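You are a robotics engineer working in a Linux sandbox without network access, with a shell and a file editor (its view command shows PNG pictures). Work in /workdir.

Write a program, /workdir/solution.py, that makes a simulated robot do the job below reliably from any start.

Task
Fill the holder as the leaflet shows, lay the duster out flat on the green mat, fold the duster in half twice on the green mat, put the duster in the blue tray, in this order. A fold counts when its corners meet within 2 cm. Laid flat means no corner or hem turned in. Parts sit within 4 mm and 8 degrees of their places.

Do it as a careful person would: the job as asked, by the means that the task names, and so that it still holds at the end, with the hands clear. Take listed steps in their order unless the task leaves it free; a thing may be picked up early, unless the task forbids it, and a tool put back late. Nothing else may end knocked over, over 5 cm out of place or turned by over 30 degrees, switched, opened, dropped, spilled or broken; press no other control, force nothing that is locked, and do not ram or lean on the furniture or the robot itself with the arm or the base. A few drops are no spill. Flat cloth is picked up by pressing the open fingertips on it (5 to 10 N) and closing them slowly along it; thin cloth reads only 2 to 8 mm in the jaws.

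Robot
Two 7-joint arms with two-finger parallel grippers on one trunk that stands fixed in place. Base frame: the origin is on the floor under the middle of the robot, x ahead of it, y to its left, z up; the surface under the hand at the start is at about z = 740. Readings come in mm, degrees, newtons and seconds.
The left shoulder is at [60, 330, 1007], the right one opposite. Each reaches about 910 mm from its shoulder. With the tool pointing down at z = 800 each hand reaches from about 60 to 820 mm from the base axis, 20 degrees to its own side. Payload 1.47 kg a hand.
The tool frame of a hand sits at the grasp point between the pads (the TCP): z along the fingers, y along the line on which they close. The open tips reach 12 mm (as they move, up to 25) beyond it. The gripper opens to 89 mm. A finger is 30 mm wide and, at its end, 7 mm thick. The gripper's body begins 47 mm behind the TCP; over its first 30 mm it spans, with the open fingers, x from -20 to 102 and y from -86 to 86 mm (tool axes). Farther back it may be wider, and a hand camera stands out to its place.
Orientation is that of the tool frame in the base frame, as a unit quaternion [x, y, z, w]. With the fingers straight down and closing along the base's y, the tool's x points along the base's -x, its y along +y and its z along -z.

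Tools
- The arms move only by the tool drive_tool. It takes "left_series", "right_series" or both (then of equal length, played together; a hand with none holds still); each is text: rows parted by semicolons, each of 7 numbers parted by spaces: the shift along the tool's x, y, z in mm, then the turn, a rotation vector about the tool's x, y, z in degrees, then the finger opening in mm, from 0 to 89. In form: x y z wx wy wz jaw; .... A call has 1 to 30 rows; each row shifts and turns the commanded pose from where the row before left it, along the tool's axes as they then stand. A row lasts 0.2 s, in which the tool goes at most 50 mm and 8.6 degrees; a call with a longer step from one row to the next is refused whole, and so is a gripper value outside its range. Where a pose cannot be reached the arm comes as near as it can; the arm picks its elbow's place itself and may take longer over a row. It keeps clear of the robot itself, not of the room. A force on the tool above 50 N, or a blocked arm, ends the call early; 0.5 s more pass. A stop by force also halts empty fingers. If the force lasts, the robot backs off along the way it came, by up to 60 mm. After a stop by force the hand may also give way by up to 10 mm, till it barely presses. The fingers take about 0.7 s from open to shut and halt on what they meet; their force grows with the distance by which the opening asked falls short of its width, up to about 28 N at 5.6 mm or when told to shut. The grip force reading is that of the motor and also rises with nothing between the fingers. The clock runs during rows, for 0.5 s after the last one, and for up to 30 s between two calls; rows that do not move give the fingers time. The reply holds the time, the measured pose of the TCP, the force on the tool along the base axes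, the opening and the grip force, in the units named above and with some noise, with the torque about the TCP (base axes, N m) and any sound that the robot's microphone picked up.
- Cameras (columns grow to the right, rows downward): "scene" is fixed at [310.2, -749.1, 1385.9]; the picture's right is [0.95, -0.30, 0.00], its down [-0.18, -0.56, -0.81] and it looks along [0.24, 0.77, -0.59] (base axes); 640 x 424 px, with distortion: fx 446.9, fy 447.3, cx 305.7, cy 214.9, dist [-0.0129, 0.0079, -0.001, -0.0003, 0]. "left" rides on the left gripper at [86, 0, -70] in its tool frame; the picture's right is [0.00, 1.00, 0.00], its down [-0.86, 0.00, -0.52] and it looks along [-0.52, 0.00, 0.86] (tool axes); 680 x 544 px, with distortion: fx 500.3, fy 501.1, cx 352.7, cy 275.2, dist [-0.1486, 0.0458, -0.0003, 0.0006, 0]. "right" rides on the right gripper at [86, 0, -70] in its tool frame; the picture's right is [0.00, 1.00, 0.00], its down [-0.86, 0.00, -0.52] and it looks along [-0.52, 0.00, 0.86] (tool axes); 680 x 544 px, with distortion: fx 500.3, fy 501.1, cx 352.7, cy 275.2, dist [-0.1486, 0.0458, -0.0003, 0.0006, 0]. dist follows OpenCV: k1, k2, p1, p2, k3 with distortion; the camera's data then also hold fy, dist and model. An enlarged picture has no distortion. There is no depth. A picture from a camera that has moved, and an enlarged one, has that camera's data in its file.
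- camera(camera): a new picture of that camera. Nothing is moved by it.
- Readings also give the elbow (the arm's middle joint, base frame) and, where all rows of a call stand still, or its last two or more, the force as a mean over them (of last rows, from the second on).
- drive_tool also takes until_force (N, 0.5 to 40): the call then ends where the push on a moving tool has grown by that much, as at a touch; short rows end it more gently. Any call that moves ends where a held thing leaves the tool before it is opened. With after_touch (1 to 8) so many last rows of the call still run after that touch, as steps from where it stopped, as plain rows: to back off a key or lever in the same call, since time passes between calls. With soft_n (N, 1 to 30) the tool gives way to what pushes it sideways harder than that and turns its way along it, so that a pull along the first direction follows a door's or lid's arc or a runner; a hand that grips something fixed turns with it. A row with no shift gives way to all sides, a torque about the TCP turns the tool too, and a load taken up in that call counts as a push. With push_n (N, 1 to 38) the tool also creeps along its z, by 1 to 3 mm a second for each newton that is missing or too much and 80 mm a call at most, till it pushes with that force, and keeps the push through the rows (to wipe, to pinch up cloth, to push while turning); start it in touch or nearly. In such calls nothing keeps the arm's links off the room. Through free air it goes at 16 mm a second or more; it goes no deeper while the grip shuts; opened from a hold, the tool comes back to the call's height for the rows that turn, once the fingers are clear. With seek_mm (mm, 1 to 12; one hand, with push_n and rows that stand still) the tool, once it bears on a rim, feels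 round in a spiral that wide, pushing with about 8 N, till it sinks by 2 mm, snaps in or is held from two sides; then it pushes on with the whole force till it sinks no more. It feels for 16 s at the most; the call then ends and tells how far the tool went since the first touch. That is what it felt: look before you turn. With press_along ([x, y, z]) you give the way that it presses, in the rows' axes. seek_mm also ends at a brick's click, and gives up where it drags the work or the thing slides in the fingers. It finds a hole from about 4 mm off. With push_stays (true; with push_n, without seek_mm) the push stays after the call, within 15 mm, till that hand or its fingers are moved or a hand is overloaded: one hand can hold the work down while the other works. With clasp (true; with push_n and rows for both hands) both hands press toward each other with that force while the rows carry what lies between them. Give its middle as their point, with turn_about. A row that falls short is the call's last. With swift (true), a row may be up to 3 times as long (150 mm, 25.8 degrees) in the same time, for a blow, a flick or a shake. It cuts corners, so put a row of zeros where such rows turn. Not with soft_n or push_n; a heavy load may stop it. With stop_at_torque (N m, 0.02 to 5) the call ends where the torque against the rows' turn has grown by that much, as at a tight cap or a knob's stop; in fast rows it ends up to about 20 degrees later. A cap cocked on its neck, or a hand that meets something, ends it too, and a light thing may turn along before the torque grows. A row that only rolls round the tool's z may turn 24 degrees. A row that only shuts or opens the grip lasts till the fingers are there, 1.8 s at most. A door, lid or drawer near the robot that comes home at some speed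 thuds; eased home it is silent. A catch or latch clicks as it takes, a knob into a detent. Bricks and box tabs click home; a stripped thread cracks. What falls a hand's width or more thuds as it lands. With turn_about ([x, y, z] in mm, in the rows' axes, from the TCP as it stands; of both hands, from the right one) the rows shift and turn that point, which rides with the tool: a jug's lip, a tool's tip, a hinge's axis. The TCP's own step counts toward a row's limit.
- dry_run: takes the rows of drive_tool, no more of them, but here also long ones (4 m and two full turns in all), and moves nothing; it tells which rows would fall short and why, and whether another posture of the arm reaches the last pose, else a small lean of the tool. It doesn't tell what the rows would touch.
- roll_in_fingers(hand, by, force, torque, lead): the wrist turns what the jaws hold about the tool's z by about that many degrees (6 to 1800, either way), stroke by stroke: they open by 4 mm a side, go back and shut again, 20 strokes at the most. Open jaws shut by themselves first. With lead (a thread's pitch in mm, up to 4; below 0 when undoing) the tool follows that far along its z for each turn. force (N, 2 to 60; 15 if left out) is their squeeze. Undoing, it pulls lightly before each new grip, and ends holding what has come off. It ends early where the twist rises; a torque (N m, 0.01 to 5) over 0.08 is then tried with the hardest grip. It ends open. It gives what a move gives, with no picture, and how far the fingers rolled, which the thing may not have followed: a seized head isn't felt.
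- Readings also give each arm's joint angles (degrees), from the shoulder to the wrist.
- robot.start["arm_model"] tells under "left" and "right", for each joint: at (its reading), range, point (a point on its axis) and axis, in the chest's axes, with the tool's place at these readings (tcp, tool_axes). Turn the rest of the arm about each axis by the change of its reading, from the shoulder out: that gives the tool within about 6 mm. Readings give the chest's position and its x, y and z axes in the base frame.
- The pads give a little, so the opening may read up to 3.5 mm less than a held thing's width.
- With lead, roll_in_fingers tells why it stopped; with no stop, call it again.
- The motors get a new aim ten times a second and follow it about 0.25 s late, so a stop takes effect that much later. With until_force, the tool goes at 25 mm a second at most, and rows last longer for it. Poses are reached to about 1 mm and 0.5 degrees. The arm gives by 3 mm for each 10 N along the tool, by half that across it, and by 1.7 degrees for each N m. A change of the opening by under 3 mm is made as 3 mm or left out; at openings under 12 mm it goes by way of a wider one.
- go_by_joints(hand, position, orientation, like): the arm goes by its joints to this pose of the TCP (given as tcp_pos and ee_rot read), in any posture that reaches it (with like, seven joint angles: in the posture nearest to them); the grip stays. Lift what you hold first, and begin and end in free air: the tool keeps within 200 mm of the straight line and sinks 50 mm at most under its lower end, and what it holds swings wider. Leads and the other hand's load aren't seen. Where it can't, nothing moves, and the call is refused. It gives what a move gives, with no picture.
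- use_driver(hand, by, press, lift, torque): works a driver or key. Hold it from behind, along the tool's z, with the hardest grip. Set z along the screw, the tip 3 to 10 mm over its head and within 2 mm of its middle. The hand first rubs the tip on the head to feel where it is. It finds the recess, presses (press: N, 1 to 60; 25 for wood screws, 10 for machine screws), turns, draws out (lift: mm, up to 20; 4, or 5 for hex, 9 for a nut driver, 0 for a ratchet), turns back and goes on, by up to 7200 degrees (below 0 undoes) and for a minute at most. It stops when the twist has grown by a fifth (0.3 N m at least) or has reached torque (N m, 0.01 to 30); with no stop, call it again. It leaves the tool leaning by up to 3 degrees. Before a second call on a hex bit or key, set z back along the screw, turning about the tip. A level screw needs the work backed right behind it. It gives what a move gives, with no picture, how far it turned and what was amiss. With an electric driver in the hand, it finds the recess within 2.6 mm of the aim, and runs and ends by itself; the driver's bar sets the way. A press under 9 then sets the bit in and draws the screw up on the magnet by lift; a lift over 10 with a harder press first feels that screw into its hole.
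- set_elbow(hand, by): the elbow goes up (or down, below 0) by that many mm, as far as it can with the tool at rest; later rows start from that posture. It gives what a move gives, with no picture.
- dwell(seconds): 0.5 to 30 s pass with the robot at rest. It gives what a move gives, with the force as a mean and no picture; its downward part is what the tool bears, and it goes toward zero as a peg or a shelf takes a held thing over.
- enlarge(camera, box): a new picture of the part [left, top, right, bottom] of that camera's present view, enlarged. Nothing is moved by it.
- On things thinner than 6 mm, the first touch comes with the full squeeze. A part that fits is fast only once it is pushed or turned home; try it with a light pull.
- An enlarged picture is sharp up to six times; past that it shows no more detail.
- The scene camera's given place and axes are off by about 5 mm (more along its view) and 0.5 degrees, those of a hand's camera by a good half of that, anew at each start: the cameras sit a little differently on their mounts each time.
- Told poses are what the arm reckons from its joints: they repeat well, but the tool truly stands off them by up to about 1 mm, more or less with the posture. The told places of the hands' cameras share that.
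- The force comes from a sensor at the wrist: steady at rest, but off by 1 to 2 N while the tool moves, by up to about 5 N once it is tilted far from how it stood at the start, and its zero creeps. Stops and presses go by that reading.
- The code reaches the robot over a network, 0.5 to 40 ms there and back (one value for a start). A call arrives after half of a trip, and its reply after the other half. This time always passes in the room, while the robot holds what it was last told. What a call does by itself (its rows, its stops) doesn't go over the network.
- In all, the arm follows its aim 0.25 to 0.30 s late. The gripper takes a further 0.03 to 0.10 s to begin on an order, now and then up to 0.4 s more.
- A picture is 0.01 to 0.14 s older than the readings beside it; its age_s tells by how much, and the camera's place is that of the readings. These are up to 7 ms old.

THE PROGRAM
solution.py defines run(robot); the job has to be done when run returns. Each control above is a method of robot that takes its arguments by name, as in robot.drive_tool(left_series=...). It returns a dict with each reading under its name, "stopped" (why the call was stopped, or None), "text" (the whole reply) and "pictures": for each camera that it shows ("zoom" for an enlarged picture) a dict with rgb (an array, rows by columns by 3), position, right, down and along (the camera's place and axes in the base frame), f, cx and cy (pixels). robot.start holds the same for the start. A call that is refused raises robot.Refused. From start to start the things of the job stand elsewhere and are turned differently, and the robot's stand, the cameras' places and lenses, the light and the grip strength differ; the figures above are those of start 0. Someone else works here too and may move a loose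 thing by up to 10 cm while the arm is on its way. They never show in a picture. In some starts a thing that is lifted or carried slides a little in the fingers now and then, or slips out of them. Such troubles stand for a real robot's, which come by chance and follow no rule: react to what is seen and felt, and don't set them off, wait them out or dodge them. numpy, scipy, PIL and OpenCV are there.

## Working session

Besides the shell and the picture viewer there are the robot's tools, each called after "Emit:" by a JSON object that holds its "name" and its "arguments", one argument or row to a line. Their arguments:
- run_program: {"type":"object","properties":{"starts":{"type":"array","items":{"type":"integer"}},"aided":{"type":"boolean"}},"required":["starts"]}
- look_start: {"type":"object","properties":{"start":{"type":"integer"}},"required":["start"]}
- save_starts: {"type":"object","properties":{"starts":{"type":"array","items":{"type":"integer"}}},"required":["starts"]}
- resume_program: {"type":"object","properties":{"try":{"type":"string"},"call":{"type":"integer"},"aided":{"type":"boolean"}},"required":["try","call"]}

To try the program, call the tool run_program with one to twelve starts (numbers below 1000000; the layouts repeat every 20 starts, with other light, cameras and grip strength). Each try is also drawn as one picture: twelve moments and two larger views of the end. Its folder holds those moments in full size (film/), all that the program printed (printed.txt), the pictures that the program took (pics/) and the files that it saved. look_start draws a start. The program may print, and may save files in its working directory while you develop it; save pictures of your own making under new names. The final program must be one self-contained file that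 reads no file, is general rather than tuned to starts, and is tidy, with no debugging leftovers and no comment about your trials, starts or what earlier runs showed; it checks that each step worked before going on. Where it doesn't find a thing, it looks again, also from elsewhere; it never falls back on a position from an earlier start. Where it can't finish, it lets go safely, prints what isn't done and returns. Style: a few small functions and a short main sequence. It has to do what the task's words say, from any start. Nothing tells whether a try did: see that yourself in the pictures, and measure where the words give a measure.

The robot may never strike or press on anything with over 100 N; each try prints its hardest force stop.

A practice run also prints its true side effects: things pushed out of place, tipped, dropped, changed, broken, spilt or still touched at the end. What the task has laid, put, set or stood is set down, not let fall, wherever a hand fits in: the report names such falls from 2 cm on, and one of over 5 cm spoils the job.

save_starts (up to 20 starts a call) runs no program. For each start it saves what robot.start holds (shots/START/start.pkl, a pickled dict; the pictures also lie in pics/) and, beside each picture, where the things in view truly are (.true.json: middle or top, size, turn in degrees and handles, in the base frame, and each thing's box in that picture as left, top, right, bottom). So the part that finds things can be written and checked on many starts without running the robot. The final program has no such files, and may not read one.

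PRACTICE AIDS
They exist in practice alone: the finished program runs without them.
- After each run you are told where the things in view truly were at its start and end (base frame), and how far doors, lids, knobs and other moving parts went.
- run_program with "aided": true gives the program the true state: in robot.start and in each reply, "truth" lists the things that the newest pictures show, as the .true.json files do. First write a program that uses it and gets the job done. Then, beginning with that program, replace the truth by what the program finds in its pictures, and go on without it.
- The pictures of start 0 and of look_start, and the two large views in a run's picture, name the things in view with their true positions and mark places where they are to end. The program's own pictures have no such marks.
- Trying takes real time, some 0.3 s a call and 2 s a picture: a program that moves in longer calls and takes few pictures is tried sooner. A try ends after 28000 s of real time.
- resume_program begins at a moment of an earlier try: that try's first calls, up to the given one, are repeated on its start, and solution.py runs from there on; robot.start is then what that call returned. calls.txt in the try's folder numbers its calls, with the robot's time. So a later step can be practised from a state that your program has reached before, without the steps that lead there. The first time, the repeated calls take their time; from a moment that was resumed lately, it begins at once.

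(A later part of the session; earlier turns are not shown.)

```bash
cd /workdir; python3 sm.py 022 | cut -c1-900
```

```text
== 022_start64 holder 190 140.3 #86 pokes 1 seats 6 ups 0 stops 1 notes 0; end 1096 521.6 #251
#88 p26 a.23/.23 (2.9)  +>drag_out #101 p27 a.52/.50 (2.4 1.5) 182 +>spread #119 p28 a.71/.67 (2.9 6.4) 197 +>spread #135 p29 a.84/.79 f.77 d[30,4,5,8] e[247,277,221,283] own-frame[[-3,-44,1],[-1,4,0],[1,4,2],[-37,27,7]] 
(2.4 8.4) 214 ->spread #149 p30 a.04/.99 f.97 d[2,5,5,17] e[277,280,274,274] own-frame[[-7,4,5],[-2,3,0],[-4,8,1],[-16,16,0]] 
(2.9 3.3) 203 +>spread #167 p31 a.93/.89 f.88 d[4,28,3,14] e[274,258,263,278] own-frame[[-7,1,5],[38,10,0],[-4,6,2],[-13,16,8]] 
(2.9 2.9) 187 ->spread #181 p32 a.80/.76 f.79 d[4,8,17,4] e[263,275,258,212] own-frame[[-7,1,6],[-4,-6,3],[-2,21,2],[-3,17,5]] 
!NOTE right: the arm is stretched; short by 18.0 mm and 1.0 degrees) >spread False (2.9 3.5) 210 +>spread #198 p33 a.01/.96 f.95 d[5,6,7,10] e[277,275,262,277] own-frame[[-7,0,6],[0,3,0],[1,9,6],[-15,16,15]] 
(2.4 2.4) 204 ->spread #212 p34 a.99/.93 f.96 d[4,3,4,9] e[269,265,269,274] own-frame[[-6,0,6],[-2,3,1],[-4,8,4],[-16,10,10]] 
(2.4 2.9) 236 >fold_first #225 p35 a.53/.50 d[2,8,4,1] e[141,278,139,278] GAP[[-3,-2,2],[-10,1,5]] 
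(9.9)  >fold_second #237 p36 a.29/.28 d[3,24,3,4] e[150,162,142,144] GAP 63 [[-18,-60,0],[-20,-33,3],[-24,-19,9]] 
!SAY not folded (9.9)  >put_away #250 p37 a.29/.28 d[23,32,3,3] e[163,163,136,154] GAP 54 [[2,-5,9],[3,-5,15],[47,20,19]] 
!SAY not folded

== 022_start80 holder 173 121.6 #75 pokes 0 seats 5 ups 0 stops 0 notes 0; end 1525 664.5 #301
#77 p22 a.24/.24 (2.5)  +>drag_out #90 p23 a.40/.40 !STOP stopped in row 4 (right hand): the held thing left the tool; the commanded pose is now the meas (3.1)  +>spread #112 p24 a.41/.42 (2.5 2.5) 231 ->spread #128 p25 a.83/.79 f.88 d[22,7,9,4] e[248,260,263,251] own-frame[[-46,0,0],[9,3,0],[11,22,0],[-2,1,0]] 
(1.7 2.8) 184 +>spread #143 p26 a.82/.78 f.84 d[12,2,16,5] e[257,254,272,212] own-frame[[-50,-5,0],[3,-1,0],[19,16,0],[-1,5,10]] 
(2.5 2.8) 208 ->spread #159 p27 a.96/.91 f.90 d[4,17,9,22] e[248,279,275,267] own-frame[[-28,-8,0],[17,-13,0],[-2,10,5],[-13,23,0]] 
(3.1 3.1) 207 +>spread #175 p28 a.92/.87 f.87 d[7,20,6,11] e[239,260,273,279] own-frame[[-27,-15,0],[32,-10,0],[0,6,5],[-1,12,1]] 
(2.8 2.5) 199 ->spread #191 p29 a.94/.91 f.91 d[13,16,9,11] e[246,268,276,268] own-frame[[-25,-30,0],[27,-6,0],[-1,10,4],[-5,8,2]] 
!NOTE left : the arm is stretched; short by 30.0 mm and 4.0 degrees) >spread False (3.9 1.7) 203 +>spread #208 p30 a.91/.87 f.85 d[14,17,7,12] e[247,245,278,278] own-frame[[-14,-32,0],[28,-19,0],[1,6,4],[-4,10,0]] 
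(3.1 2.5) 172 ->spread #224 p31 a.84/.80 f.86 d[22,15,4,15] e[257,236,272,253] own-frame[[-36,-30,0],[20,-14,5],[-2,5,4],[-15,3,0]] 
(3.1 1.7) 209 +>spread #240 p32 a.89/.86 f.82 d[11,19,5,12] e[237,246,277,281] own-frame[[-25,-34,1],[32,-11,0],[-1,5,4],[-1,11,0]] 
(3.1 2.5) 183 ->spread #256 p33 a.91/.87 f.86 d[12,14,6,12] e[244,243,280,272] own-frame[[-15,-34,0],[31,-8,0],[1,6,5],[-7,7,0]] 
!NOTE left : the arm is stretched; short by 33.0 mm and 4.0 degrees) >spread False (3.9 1.1) 198 +>spread #271 p34 a.92/.89 f.88 d[15,19,5,11] e[254,245,277,272] own-frame[[-18,-30,0],[33,-12,0],[2,3,5],[-3,8,0]] 
(3.1 2.5) 184 ->spread #287 p35 a.91/.87 f.85 d[15,10,7,14] e[244,241,282,271] own-frame[[-22,-36,1],[22,-13,0],[1,7,3],[-7,9,0]] 
(3.1 2.5) 190 +>spread !Traceback (most recent call last):   File "solution.py", line 1586, in run
    cloth = lay_flat(arms, table, rng); closeup(arms, table, cloth, cloth.frame)
  File "solution.py", line 1391, in lay_flat
    raise Unfinished("the duster would not lie flat")
<run_path>.Unfinished: the duster would not lie flat

== 022_start81 holder 6 7.0 #2 pokes 0 seats 0 ups 0 stops 0 notes 0; end 74 28.4 #16
!Traceback (most recent call last):   File "solution.py", line 1582, in run
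    fill_holder(arms, table)
    ~~~~~~~~~~~^^^^^^^^^^^^^
  File "solution.py", line 955, in fill_holder
    survey(arms, table)
    ~~~~~~^^^^^^^^^^^^^
  File "solution.py", line 712, in survey
    raise Unfinished("not found: " + ", ".join(missing))
<run_path>.Unfinished: not found: holder

== 022_start83 holder 184 131.4 #80 pokes 2 seats 5 ups 0 stops 0 notes 0; end 1506 645.6 #297
#82 p22 a.24/.25 (2.8)  +>drag_out #97 p24 a.39/.39 (2.5 1.7) 244 ->spread #112 p25 a.47/.46 (2.0 2.5) 176 +>spread #128 p26 a.64/.61 (3.1 2.5) 216 +>spread #144 p27 a.82/.78 f.82 d[16,25,16,5] e[252,255,262,274] own-frame[[-22,0,5],[36,1,-1],[20,7,8],[-3,8,7]] 
(3.6 2.8) 192 ->spread #160 p28 a.77/.73 f.77 d[11,19,9,13] e[265,271,248,236] own-frame[[-37,3,4],[21,0,1],[7,4,8],[-22,3,17]] 
(3.6 3.1) 170 +>spread #176 p29 a.75/.70 (3.6 3.9) 186 ->spread #192 p30 a.73/.70 !NOTE left : the arm is stretched; short by 13.0 mm and 1.0 degrees) >spread False (3.6 9.2) 173 ->spread #209 p31 a.72/.68 (3.9 2.5) 185 ->spread #225 p32 a.79/.75 f.80 d[25,5,17,23] e[273,262,257,239] own-frame[[-44,2,3],[0,-1,0],[18,0,1],[-36,0,12]] 
(3.1 2.0) 206 +>spread #241 p33 a.84/.79 f.82 d[8,3,5,24] e[245,271,248,271] own-frame[[0,-9,0],[24,-4,0],[0,8,10],[-1,26,4]] 
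(2.0 3.1) 209 ->spread #255 p34 a.82/.77 f.76 d[3,2,13,5] e[205,280,247,275] own-frame[[-27,-4,-1],[33,3,0],[0,15,8],[-22,14,0]] 
(5.3 2.5) 207 +>spread #269 p35 a.80/.76 f.78 d[4,4,12,3] e[216,267,234,278] own-frame[[-26,1,0],[28,-2,0],[12,2,14],[-18,6,0]] 
(2.8 3.1) 195 ->spread #283 p36 a.81/.76 f.81 d[15,3,1,19] e[219,257,262,273] own-frame[[-38,-14,0],[27,0,0],[1,3,14],[-27,15,0]] 
(2.5 3.1) 190 +>spread !Traceback (most recent call last):   File "solution.py", line 1586, in run
    cloth = lay_flat(arms, table, rng); closeup(arms, table, cloth, cloth.frame)
  File "solution.py", line 1391, in lay_flat
    raise Unfinished("the duster would not lie flat")
<run_path>.Unfinished: the duster would not lie flat

== 022_start86 holder 268 198.2 #125 pokes 9 seats 6 ups 0 stops 0 notes 0; end 1587 732.4 #348
#128 p28 a.23/.23 (2.3)  +>drag_out #141 p29 a.36/.35 (3.0 2.7) 224 +>spread #161 p30 a.63/.60 (6.8 2.3) 204 ->spread #177 p31 a.80/.77 f.77 d[5,6,7,13] e[287,245,263,201] own-frame[[-33,-63,8],[3,-16,28],[-1,8,0],[-29,18,0]] 
(3.0 2.3) 211 +>spread #191 p32 a.84/.80 f.76 d[7,5,2,19] e[235,275,213,290] own-frame[[-34,-5,13],[3,4,0],[0,3,0],[-81,45,8]] 
(2.3 2.7) 210 ->spread #205 p33 a.92/.87 f.86 d[27,10,6,5] e[265,284,273,230] own-frame[[-75,2,0],[3,-4,0],[0,8,3],[-6,3,0]] 
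!NOTE left : the arm is stretched; short by 6.0 mm and 0.0 degrees) >spread False (3.4 1.9) 153 +>spread #222 p34 a.78/.74 f.81 d[10,5,7,12] e[248,222,276,222] own-frame[[-3,-35,0],[-3,-1,0],[2,10,4],[-2,14,1]] 
(2.3 2.7) 213 ->spread #238 p35 a.90/.85 f.80 d[16,15,6,12] e[255,290,280,216] own-frame[[-71,-1,0],[2,-11,0],[1,7,6],[-6,11,0]] 
!NOTE left : the arm is stretched; short by 5.0 mm and 0.0 degrees) >spread False (4.2 2.7) 168 +>spread #255 p36 a.69/.67 (2.3 2.7) 221 ->spread #272 p37 a.01/.96 f.94 d[11,7,4,23] e[259,279,278,275] own-frame[[-11,4,0],[2,0,0],[-1,8,6],[-24,30,0]] 
(3.0 2.7) 205 +>spread #288 p38 a.98/.94 f.92 d[6,4,25,7] e[249,275,279,274] own-frame[[-7,-3,13],[6,-3,0],[30,26,0],[-1,10,4]] 
(2.7 2.7) 203 ->spread #304 p39 a.01/.96 f.95 d[11,6,19,3] e[274,279,272,268] own-frame[[-13,3,7],[-1,0,-4],[19,20,0],[-2,6,4]] 
(2.3 2.7) 199 +>spread #318 p40 a.02/.97 f.96 d[8,3,12,5] e[267,274,276,274] own-frame[[0,-3,0],[-1,3,0],[7,9,-2],[-3,7,5]] 
(3.0 1.9) 203 ->spread #332 p41 a.89/.84 f.82 d[43,5,16,14] e[279,278,267,224] own-frame[[-66,-40,2],[-1,-1,0],[6,22,0],[3,22,2]] 
!STOP stopped in row 16 (right hand): the held thing left the tool; the commanded pose is now the mea (3.0)  +>spread !Traceback (most recent call last):   File "solution.py", line 1586, in run
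    cloth = lay_flat(arms, table, rng); closeup(arms, table, cloth, cloth.frame)
  File "solution.py", line 1391, in lay_flat
    raise Unfinished("the duster would not lie flat")
<run_path>.Unfinished: the duster would not lie flat

== 022_start87 holder 228 174.8 #112 pokes 7 seats 6 ups 0 stops 1 notes 0; end 1687 721.8 #348
#117 p26 a.24/.23 (3.6)  +>drag_out #132 p28 a.35/.34 (4.7 2.5) 212 +>spread #148 p29 a.33/.31 (5.8 2.9) 224 +>spread #166 p30 a.39/.37 (2.2 1.4) 175 ->spread #183 p31 a.86/.80 f.88 d[6,21,6,48] e[259,270,259,251] own-frame[[1,-10,2],[20,-12,0],[9,-1,8],[-51,9,12]] 
(2.5 3.2) 221 +>spread #199 p32 a.86/.80 f.85 d[4,3,16,2] e[233,262,239,277] own-frame[[-2,-5,2],[28,-10,0],[20,0,7],[-14,4,19]] 
(4.0 2.5) 192 ->spread #214 p33 a.83/.78 f.90 d[32,6,4,10] e[245,248,249,267] own-frame[[-43,-57,0],[31,-17,0],[7,-2,9],[-17,6,20]] 
(3.2 2.5) 188 +>spread #230 p34 a.90/.84 f.85 d[15,6,2,9] e[278,239,245,272] own-frame[[-14,-31,19],[2,-8,-2],[11,25,2],[-2,8,13]] 
(2.5 3.2) 180 ->spread #251 p35 a.88/.83 f.85 d[11,3,2,6] e[282,226,260,263] own-frame[[-16,-23,21],[3,-7,6],[20,21,9],[-5,-2,2]] 
(3.6 2.5) 194 +>spread #267 p36 a.91/.85 f.87 d[13,10,7,4] e[250,241,276,272] own-frame[[-12,-30,17],[30,-18,0],[16,26,2],[0,0,3]] 
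(2.2 3.2) 178 ->spread #284 p37 a.83/.78 f.84 d[14,5,1,8] e[245,228,262,272] own-frame[[-10,-31,20],[15,-9,0],[14,21,2],[-2,3,0]] 
(2.9 2.5) 189 +>spread #300 p38 a.91/.85 f.91 d[6,4,2,3] e[263,239,270,265] own-frame[[-12,-22,16],[3,-7,0],[11,23,2],[1,-2,2]] 
(2.5 3.6) 175 ->spread #317 p39 a.90/.83 f.86 d[16,10,1,8] e[274,233,259,274] own-frame[[-12,-28,22],[5,-12,0],[9,21,0],[-6,-2,0]] 
(3.6 2.9) 195 +>spread #333 p40 a.93/.86 f.90 d[15,7,6,6] e[273,241,268,272] own-frame[[-11,-32,19],[5,-8,0],[28,20,0],[-1,1,3]] 
(2.9 4.3) 168 ->spread !Traceback (most recent call last):   File "solution.py", line 1586, in run
    cloth = lay_flat(arms, table, rng); closeup(arms, table, cloth, cloth.frame)
  File "solution.py", line 1391, in lay_flat
    raise Unfinished("the duster would not lie flat")
<run_path>.Unfinished: the duster would not lie flat

== 022_start88 holder 170 123.6 #77 pokes 2 seats 5 ups 0 stops 0 notes 0; end 1570 668.3 #311
#80 p22 a.25/.25 (2.0)  +>drag_out #93 p23 a.53/.52 !STOP stopped in row 2 (left hand): the held thing left the tool; the commanded pose is now the measu (4.1 2.4) 151 ->spread #115 p24 a.40/.39 (4.1 2.0) 192 +>spread #133 p25 a.64/.61 (2.0 2.4) 224 ->spread #153 p26 a.88/.84 f.84 d[5,2,8,23] e[220,277,272,266] own-frame[[-2,-9,6],[1,1,0],[2,3,4],[-4,20,1]] 
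(2.7 2.0) 199 +>spread #171 p27 a.86/.83 f.86 d[9,23,14,3] e[269,268,255,248] own-frame[[-3,-11,0],[30,-5,0],[13,-4,0],[-5,-7,2]] 
(2.0 2.7) 193 ->spread #185 p28 a.86/.82 f.87 d[12,5,2,5] e[259,247,262,271] own-frame[[-17,-14,0],[-2,-5,-3],[-1,-5,0],[-6,-2,6]] 
(2.7 2.0) 199 +>spread #200 p29 a.92/.89 f.88 d[3,6,7,3] e[245,276,272,266] own-frame[[-9,-8,1],[5,0,0],[2,-2,1],[-7,-3,10]] 
(2.0 2.7) 206 ->spread #218 p30 a.82/.79 f.84 d[3,2,6,12] e[214,264,254,265] own-frame[[-14,-4,6],[-3,-4,0],[2,0,4],[-40,9,0]] 
(10.9 4.1) 199 +>spread #233 p31 a.73/.70 (3.7 2.4) 170 +>spread #249 p32 a.83/.79 f.83 d[4,9,4,8] e[260,223,276,242] own-frame[[-8,-30,0],[11,-19,11],[-3,1,0],[-4,3,5]] 
(8.8 2.4) 189 ->spread #265 p33 a.79/.75 f.84 d[9,9,9,9] e[255,266,239,236] own-frame[[-21,-30,0],[5,-23,0],[-1,7,5],[-15,-7,0]] 
(2.4 2.4) 188 +>spread #283 p34 a.68/.65 (2.4 3.1) 208 +>spread #299 p35 a.84/.80 f.85 d[3,12,4,4] e[251,281,234,251] own-frame[[-2,-6,7],[7,-8,0],[0,-3,3],[-25,16,0]] 
(1.4 2.4) 207 ->spread !Traceback (most recent call last):   File "solution.py", line 1586, in run
    cloth = lay_flat(arms, table, rng); closeup(arms, table, cloth, cloth.frame)
  File "solution.py", line 1391, in lay_flat
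    raise Unfinished("the duster would not lie flat")
<run_path>.Unfinished: the duster would not lie flat

== 022_start90 holder 176 131.0 #80 pokes 2 seats 5 ups 0 stops 0 notes 0; end 1566 690.2 #304
#85 p22 a.27/.26 (3.2)  +>drag_out #98 p23 a.40/.39 (3.6 6.0) 242 +>spread #114 p24 a.56/.53 !NOTE heardd (2.4 2.8) 176 ->spread #130 p25 a.80/.79 f.81 d[5,5,1,6] e[260,253,208,274] own-frame[[-3,-9,11],[1,-7,1],[50,-4,-2],[-2,-8,-2]] 
(2.4 2.4) 215 ->spread #147 p26 a.84/.82 f.89 d[12,4,7,29] e[252,262,245,257] own-frame[[-10,-19,0],[3,-3,1],[4,-6,0],[-43,39,6]] 
(2.4 2.8) 204 +>spread #164 p27 a.86/.84 f.84 d[2,6,17,20] e[248,273,270,253] own-frame[[3,-6,4],[9,-1,0],[14,2,-2],[-19,26,-2]] 
(2.4 3.2) 188 +>spread #182 p28 a.93/.91 f.89 d[4,21,17,7] e[273,273,265,253] own-frame[[1,-12,7],[18,-33,0],[25,3,-2],[-2,-4,-2]] 
(2.4 3.6) 199 ->spread #198 p29 a.88/.86 f.87 d[1,25,5,22] e[258,272,238,266] own-frame[[3,-1,7],[19,-19,0],[15,4,-2],[-19,43,0]] 
!STOP stopped in row 5 (left hand): the held thing left the tool; the commanded pose is now the measu (8.8)  +>spread #220 p30 a.40/.40 !NOTE guard {left:[431.1,43.3,900.2,136.8,-0.0,0.0] right:[533.0,-43.6,900.0,-188.9,24.0,-0.0]} >spread False (2.4)  +>drag_out #235 p31 a.44/.43 (3.6)  +>drag_out #248 p32 a.39/.38 (2.0)  +>drag_out #261 p33 a.37/.36 (2.8)  +>drag_out #274 p34 a.29/.28 (3.6)  +>drag_out #289 p36 a.29/.28 !NOTE guard {left:[515.6,140.2,900.0,57.9,0.0,0.0] right:[432.5,28.0,899.9,-134.2,0.0,0.0]} >spread False (4.0 8.0) 190 ->spread !Traceback (most recent call last):   File "solution.py", line 1586, in run
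    cloth = lay_flat(arms, table, rng); closeup(arms, table, cloth, cloth.frame)
  File "solution.py", line 1391, in lay_flat
    raise Unfinished("the duster would not lie flat")
<run_path>.Unfinished: the duster would not lie flat

== 022_start92 holder 181 127.8 #79 pokes 1 seats 5 ups 0 stops 0 notes 0; end 1512 614.8 #278
#82 p22 a.25/.25 !NOTE guard {left:[460.3,316.9,900.0,88.5,0.0,0.0] right:[445.5,179.3,900.4,-101.6,-0.0,0.0]} >spread False (2.4)  +>drag_out #97 p23 a.41/.40 (2.4 3.1) 231 ->spread #113 p24 a.36/.35 (2.7)  +>drag_out #126 p25 a.48/.47 (3.7 2.4) 177 ->spread #146 p26 a.60/.58 (4.1 2.4) 156 +>spread #168 p27 a.72/.67 (2.0 2.4) 185 ->spread #184 p28 a.90/.83 f.84 d[18,5,6,41] e[281,236,275,253] own-frame[[-22,-41,0],[25,-27,3],[-6,2,-1],[-39,28,2]] 
(7.5 2.4) 207 ->spread #198 p29 a.84/.79 f.80 d[44,5,9,12] e[269,272,216,279] own-frame[[-41,-35,3],[3,-1,-2],[28,14,3],[-40,12,0]] 
(8.8 3.7) 180 +>spread #219 p30 a.92/.87 f.86 d[31,8,29,7] e[276,279,255,249] own-frame[[-40,-54,0],[-3,-7,-2],[23,35,0],[-25,7,0]] 
!NOTE left : the arm is stretched; short by 27.0 mm and 4.0 degrees) >spread False (2.7)  +>drag_out #239 p31 a.44/.41 (4.1 3.1) 186 +>spread #256 p32 a.58/.54 (4.1 8.8) 192 ->spread #272 p33 a.70/.66 !NOTE left : the arm would meet the other arm; short by 35.0 mm and 0.0 degrees) >spread False !NOTE left : the arm would meet the other arm; short by 39.0 mm and 0.0 degrees) >spread False !NOTE guard {left:[430.5,-38.6,901.9,108.8,-6.6,-0.0] right:[530.1,-84.5,900.0,-180.7,-0.0,-0.1]} !NOTE left : the arm would meet the other arm; short by 9.0 mm and 5.0 degrees) >spread False !NOTE left : the arm would meet the other arm; short by 1.0 mm and 7.0 degrees) >spread False !NOTE left : the arm would meet the other arm; short by 10.0 mm and 1.0 degrees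) >spread False !NOTE guard {left:[553.9,13.6,900.9,76.8,0.1,0.0] right:[592.2,-73.2,900.2,-154.9,5.2,0.0]} !NOTE guard {left:[554.3,13.7,900.9,
  File "solution.py", line 1390, in lay_flat
    open_out(arms, table, cloth, chance)
    ~~~~~~~~^^^^^^^^^^^^^^^^^^^^^^^^^^^^
  File "solution.py", line 1380, in open_out
    raise Unfinished("the duster lies where no hand can take it")
<run_path>.Unfinished: the duster lies where no hand can take it

== 022_start93 holder 178 129.8 #76 pokes 1 seats 5 ups 0 stops 0 notes 0; end 1674 683.5 #300
#80 p22 a.24/.24 (8.4)  +>drag_out #91 p23 a.38/.36 (1.9 6.5) 222 ->spread #108 p24 a.34/.34 (3.6 4.8) 161 ->spread #124 p25 a.40/.39 !NOTE guard {left:[382.6,-8.4,899.9,144.0,24.0,-0.0] right:[241.9,-11.0,900.1,-169.4,-0.0,-0.0]} >spread False (2.9 6.7) 164 ->spread #142 p26 a.38/.37 !NOTE guard {left:[391.6,11.1,899.9,151.9,12.0,0.0] right:[246.2,-13.6,900.1,-172.7,-0.0,-0.0]} >spread False (2.9 5.5) 152 ->spread #158 p27 a.38/.37 (3.1 2.4) 118 +>spread #173 p28 a.34/.32 (4.8 1.9) 153 ->spread #190 p29 a.77/.72 f.79 d[9,25,8,16] e[204,271,252,257] own-frame[[-17,-17,0],[30,-3,23],[-3,5,-1],[-51,31,0]] 
(2.9 1.9) 214 +>spread #206 p30 a.91/.86 f.87 d[6,1,5,20] e[241,275,252,273] own-frame[[-18,-14,0],[-4,-3,14],[-4,3,0],[-57,30,0]] 
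(1.7 2.9) 214 ->spread #221 p31 a.96/.89 f.86 d[5,11,6,41] e[242,271,284,280] own-frame[[-19,-11,0],[14,-8,23],[-2,3,3],[-70,37,0]] 
(3.1 2.4) 176 +>spread #238 p32 a.96/.90 f.91 d[31,6,33,4] e[277,267,271,274] own-frame[[-37,-44,18],[-3,-3,1],[34,51,0],[-10,-1,0]] 
(2.4 3.6) 174 ->spread #254 p33 a.93/.88 f.86 d[17,14,4,6] e[279,279,275,230] own-frame[[-44,-13,26],[0,-13,0],[-1,0,3],[-17,15,0]] 
(2.4 9.1) 181 +>spread #270 p34 a.95/.89 f.90 d[25,6,35,5] e[276,273,268,256] own-frame[[-28,-45,12],[-1,-4,0],[25,40,0],[-18,15,0]] 
(2.4 3.1) 175 ->spread #286 p35 a.88/.82 f.78 d[29,11,32,8] e[268,283,286,209] own-frame[[-21,-39,33],[0,-10,0],[23,36,0],[-13,4,0]] 
!NOTE guard {left:[482.5,129.1,862.2,234.1,24.0,0.0] right:[495.7,-18.2,860.3,-70.6,0.0,0.0]} >spread False (2.4 4.1) 205 +>spread !Traceback (most recent call last):   File "solution.py", line 1586, in run
    cloth = lay_flat(arms, table, rng); closeup(arms, table, cloth, cloth.frame)
  File "solution.py", line 1391, in lay_flat
    raise Unfinished("the duster would not lie flat")
<run_path>.Unfinished: the duster would not lie flat

== 022_start96 holder 159 117.6 #75 pokes 0 seats 5 ups 0 stops 0 notes 0; end 1603 674.5 #311
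#78 p22 a.22/.23 (2.8)  +>drag_out #91 p23 a.43/.41 !NOTE guard {left:[433.4,18.1,900.0,149.6,-12.0,0.0] right:[582.3,-98.2,900.0,-42.2,-12.0,0.0]} (4.5 2.8) 214 +>spread #113 p24 a.54/.51 (2.8 2.0) 171 ->spread #129 p25 a.72/.68 (2.5 4.0) 183 +>spread #145 p26 a.94/.88 f.90 d[30,25,7,26] e[254,265,272,276] own-frame[[-42,-33,0],[9,-52,6],[8,1,0],[-12,50,0]] 
(4.0 2.5) 183 ->spread #161 p27 a.86/.81 f.86 d[20,7,11,3] e[259,272,263,237] own-frame[[-29,-38,0],[4,-13,7],[28,6,0],[-5,23,0]] 
!NOTE left : the arm is stretched; short by 21.0 mm and 2.0 degrees) >spread False (1.5 2.8) 210 +>spread #178 p28 a.92/.87 f.84 d[8,2,6,16] e[242,271,277,282] own-frame[[-36,-27,2],[3,-6,7],[9,-3,0],[-13,-2,2]] 
(3.2 2.8) 207 ->spread #192 p29 a.85/.79 f.84 d[12,4,8,11] e[259,282,241,235] own-frame[[-25,-15,0],[5,-6,1],[10,1,0],[-56,2,3]] 
(2.0 3.2) 173 +>spread #208 p30 a.81/.76 f.93 d[4,2,13,18] e[235,255,243,245] own-frame[[-11,-7,0],[4,-5,3],[37,14,0],[-50,-8,2]] 
(3.2 4.0) 187 ->spread #228 p31 a.83/.78 f.80 d[22,2,12,25] e[275,253,271,219] own-frame[[-30,-19,0],[4,-3,1],[28,10,0],[-77,12,0]] 
!NOTE right: the arm is stretched; short by 13.0 mm and 2.0 degrees) >spread False (3.2 5.5) 181 +>spread #245 p32 a.77/.73 f.85 d[15,2,4,12] e[266,225,230,245] own-frame[[3,-18,0],[4,-5,5],[20,15,0],[-53,13,0]] 
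(3.5 3.5) 171 ->spread #261 p33 a.81/.76 f.79 d[4,1,4,7] e[262,221,278,228] own-frame[[2,-3,0],[4,-3,1],[18,22,0],[-22,4,2]] 
(2.5 4.8) 170 +>spread #277 p34 a.70/.65 (3.5 3.2) 178 ->spread #295 p35 a.77/.72 f.77 d[22,2,7,7] e[255,225,279,214] own-frame[[-22,-37,0],[2,-7,3],[8,28,2],[-29,17,2]] 
!NOTE left : the arm is stretched; short by 12.0 mm and 1.0 degrees) >spread False (3.2 5.2) 167 ->spread !Traceback (most recent call last):   File "solution.py", line 1586, in run
    cloth = lay_flat(arms, table, rng); closeup(arms, table, cloth, cloth.frame)
  File "solution.py", line 1391, in lay_flat
    raise Unfinished("the duster would not lie flat")
<run_path>.Unfinished: the duster would not lie flat

== 022_start99 holder 221 162.4 #103 pokes 6 seats 6 ups 1 stops 0 notes 0; end 1722 743.7 #344
#107 p24 a.24/.25 (2.3)  +>drag_out #120 p25 a.35/.35 !NOTE guard {left:[368.1,116.9,900.0,75.4,0.0,0.0] right:[327.9,-97.5,900.0,-96.4,0.0,0.0]} !NOTE guard {left:[314.2,196.1,860.6,108.0,0.0,0.0] right:[367.5,62.8,862.5,-209.6,24.0,0.0]} >spread False !NOTE guard {left:[309.1,80.7,862.3,245.7,24.0,0.0] right:[337.1,-48.4,860.4,-81.4,0.0,0.0]} >spread False !NOTE guard {left:[314.6,201.3,900.0,93.0,0.0,-0.0] right:[293.7,57.2,900.0,-139.4,-36.0,-0.0]} >spread False (3.2)  +>drag_out #137 p26 a.31/.32 !NOTE guard {left:[339.7,234.6,900.0,76.0,0.0,0.0] right:[297.8,21.2,900.0,-103.5,0.0,0.0]} !NOTE guard {left:[306.4,75.5,900.1,101.5,-0.0,-0.0] right:[334.5,-56.1,900.0,-86.5,-0.0,0.0]} >spread False (1.6 2.3) 213 ->spread #159 p27 a.80/.75 f.82 d[24,21,7,19] e[225,269,259,255] own-frame[[-49,-38,0],[11,-25,6],[8,4,19],[-9,21,11]] 
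(2.0 3.6) 201 +>spread #175 p28 a.89/.85 f.87 d[19,2,13,7] e[240,268,263,274] own-frame[[-7,-15,1],[21,-6,0],[11,11,9],[-3,11,23]] 
(2.3 1.6) 198 ->spread #190 p29 a.75/.71 (5.2 4.4) 210 +>spread #207 p30 a.82/.78 f.80 d[12,5,13,2] e[234,282,219,261] own-frame[[-1,-13,3],[23,-4,0],[24,28,0],[-10,8,34]] 
(2.3 2.0) 211 ->spread #222 p31 a.74/.71 (2.0 4.4) 146 +>spread #240 p32 a.82/.79 f.82 d[47,5,22,2] e[282,251,243,255] own-frame[[-52,-71,1],[3,-1,0],[41,15,0],[-5,7,27]] 
(3.2 1.6) 184 ->spread #257 p33 a.73/.69 (2.3 2.0) 180 +>spread #277 p34 a.76/.73 f.78 d[5,24,27,32] e[259,218,260,270] own-frame[[-1,-5,8],[30,-21,0],[59,-5,7],[-50,49,2]] 
(2.3 2.3) 194 ->spread #294 p35 a.74/.71 (2.9 2.3) 173 +>spread #314 p36 a.77/.73 f.80 d[12,20,24,23] e[258,233,255,268] own-frame[[1,-12,5],[28,-15,0],[31,3,15],[-48,5,0]] 
(3.2 2.0) 184 ->spread #330 p37 a.86/.82 f.86 d[21,20,15,16] e[255,242,275,263] own-frame[[-34,-4,-2],[27,-8,0],[14,16,20],[-22,3,0]] 
(8.8 2.0) 208 +>spread !Traceback (most recent call last):   File "solution.py", line 1586, in run
    cloth = lay_flat(arms, table, rng); closeup(arms, table, cloth, cloth.frame)
  File "solution.py", line 1391, in lay_flat
    raise Unfinished("the duster would not lie flat")
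<run_path>.Unfinished: the duster would not lie flat
```

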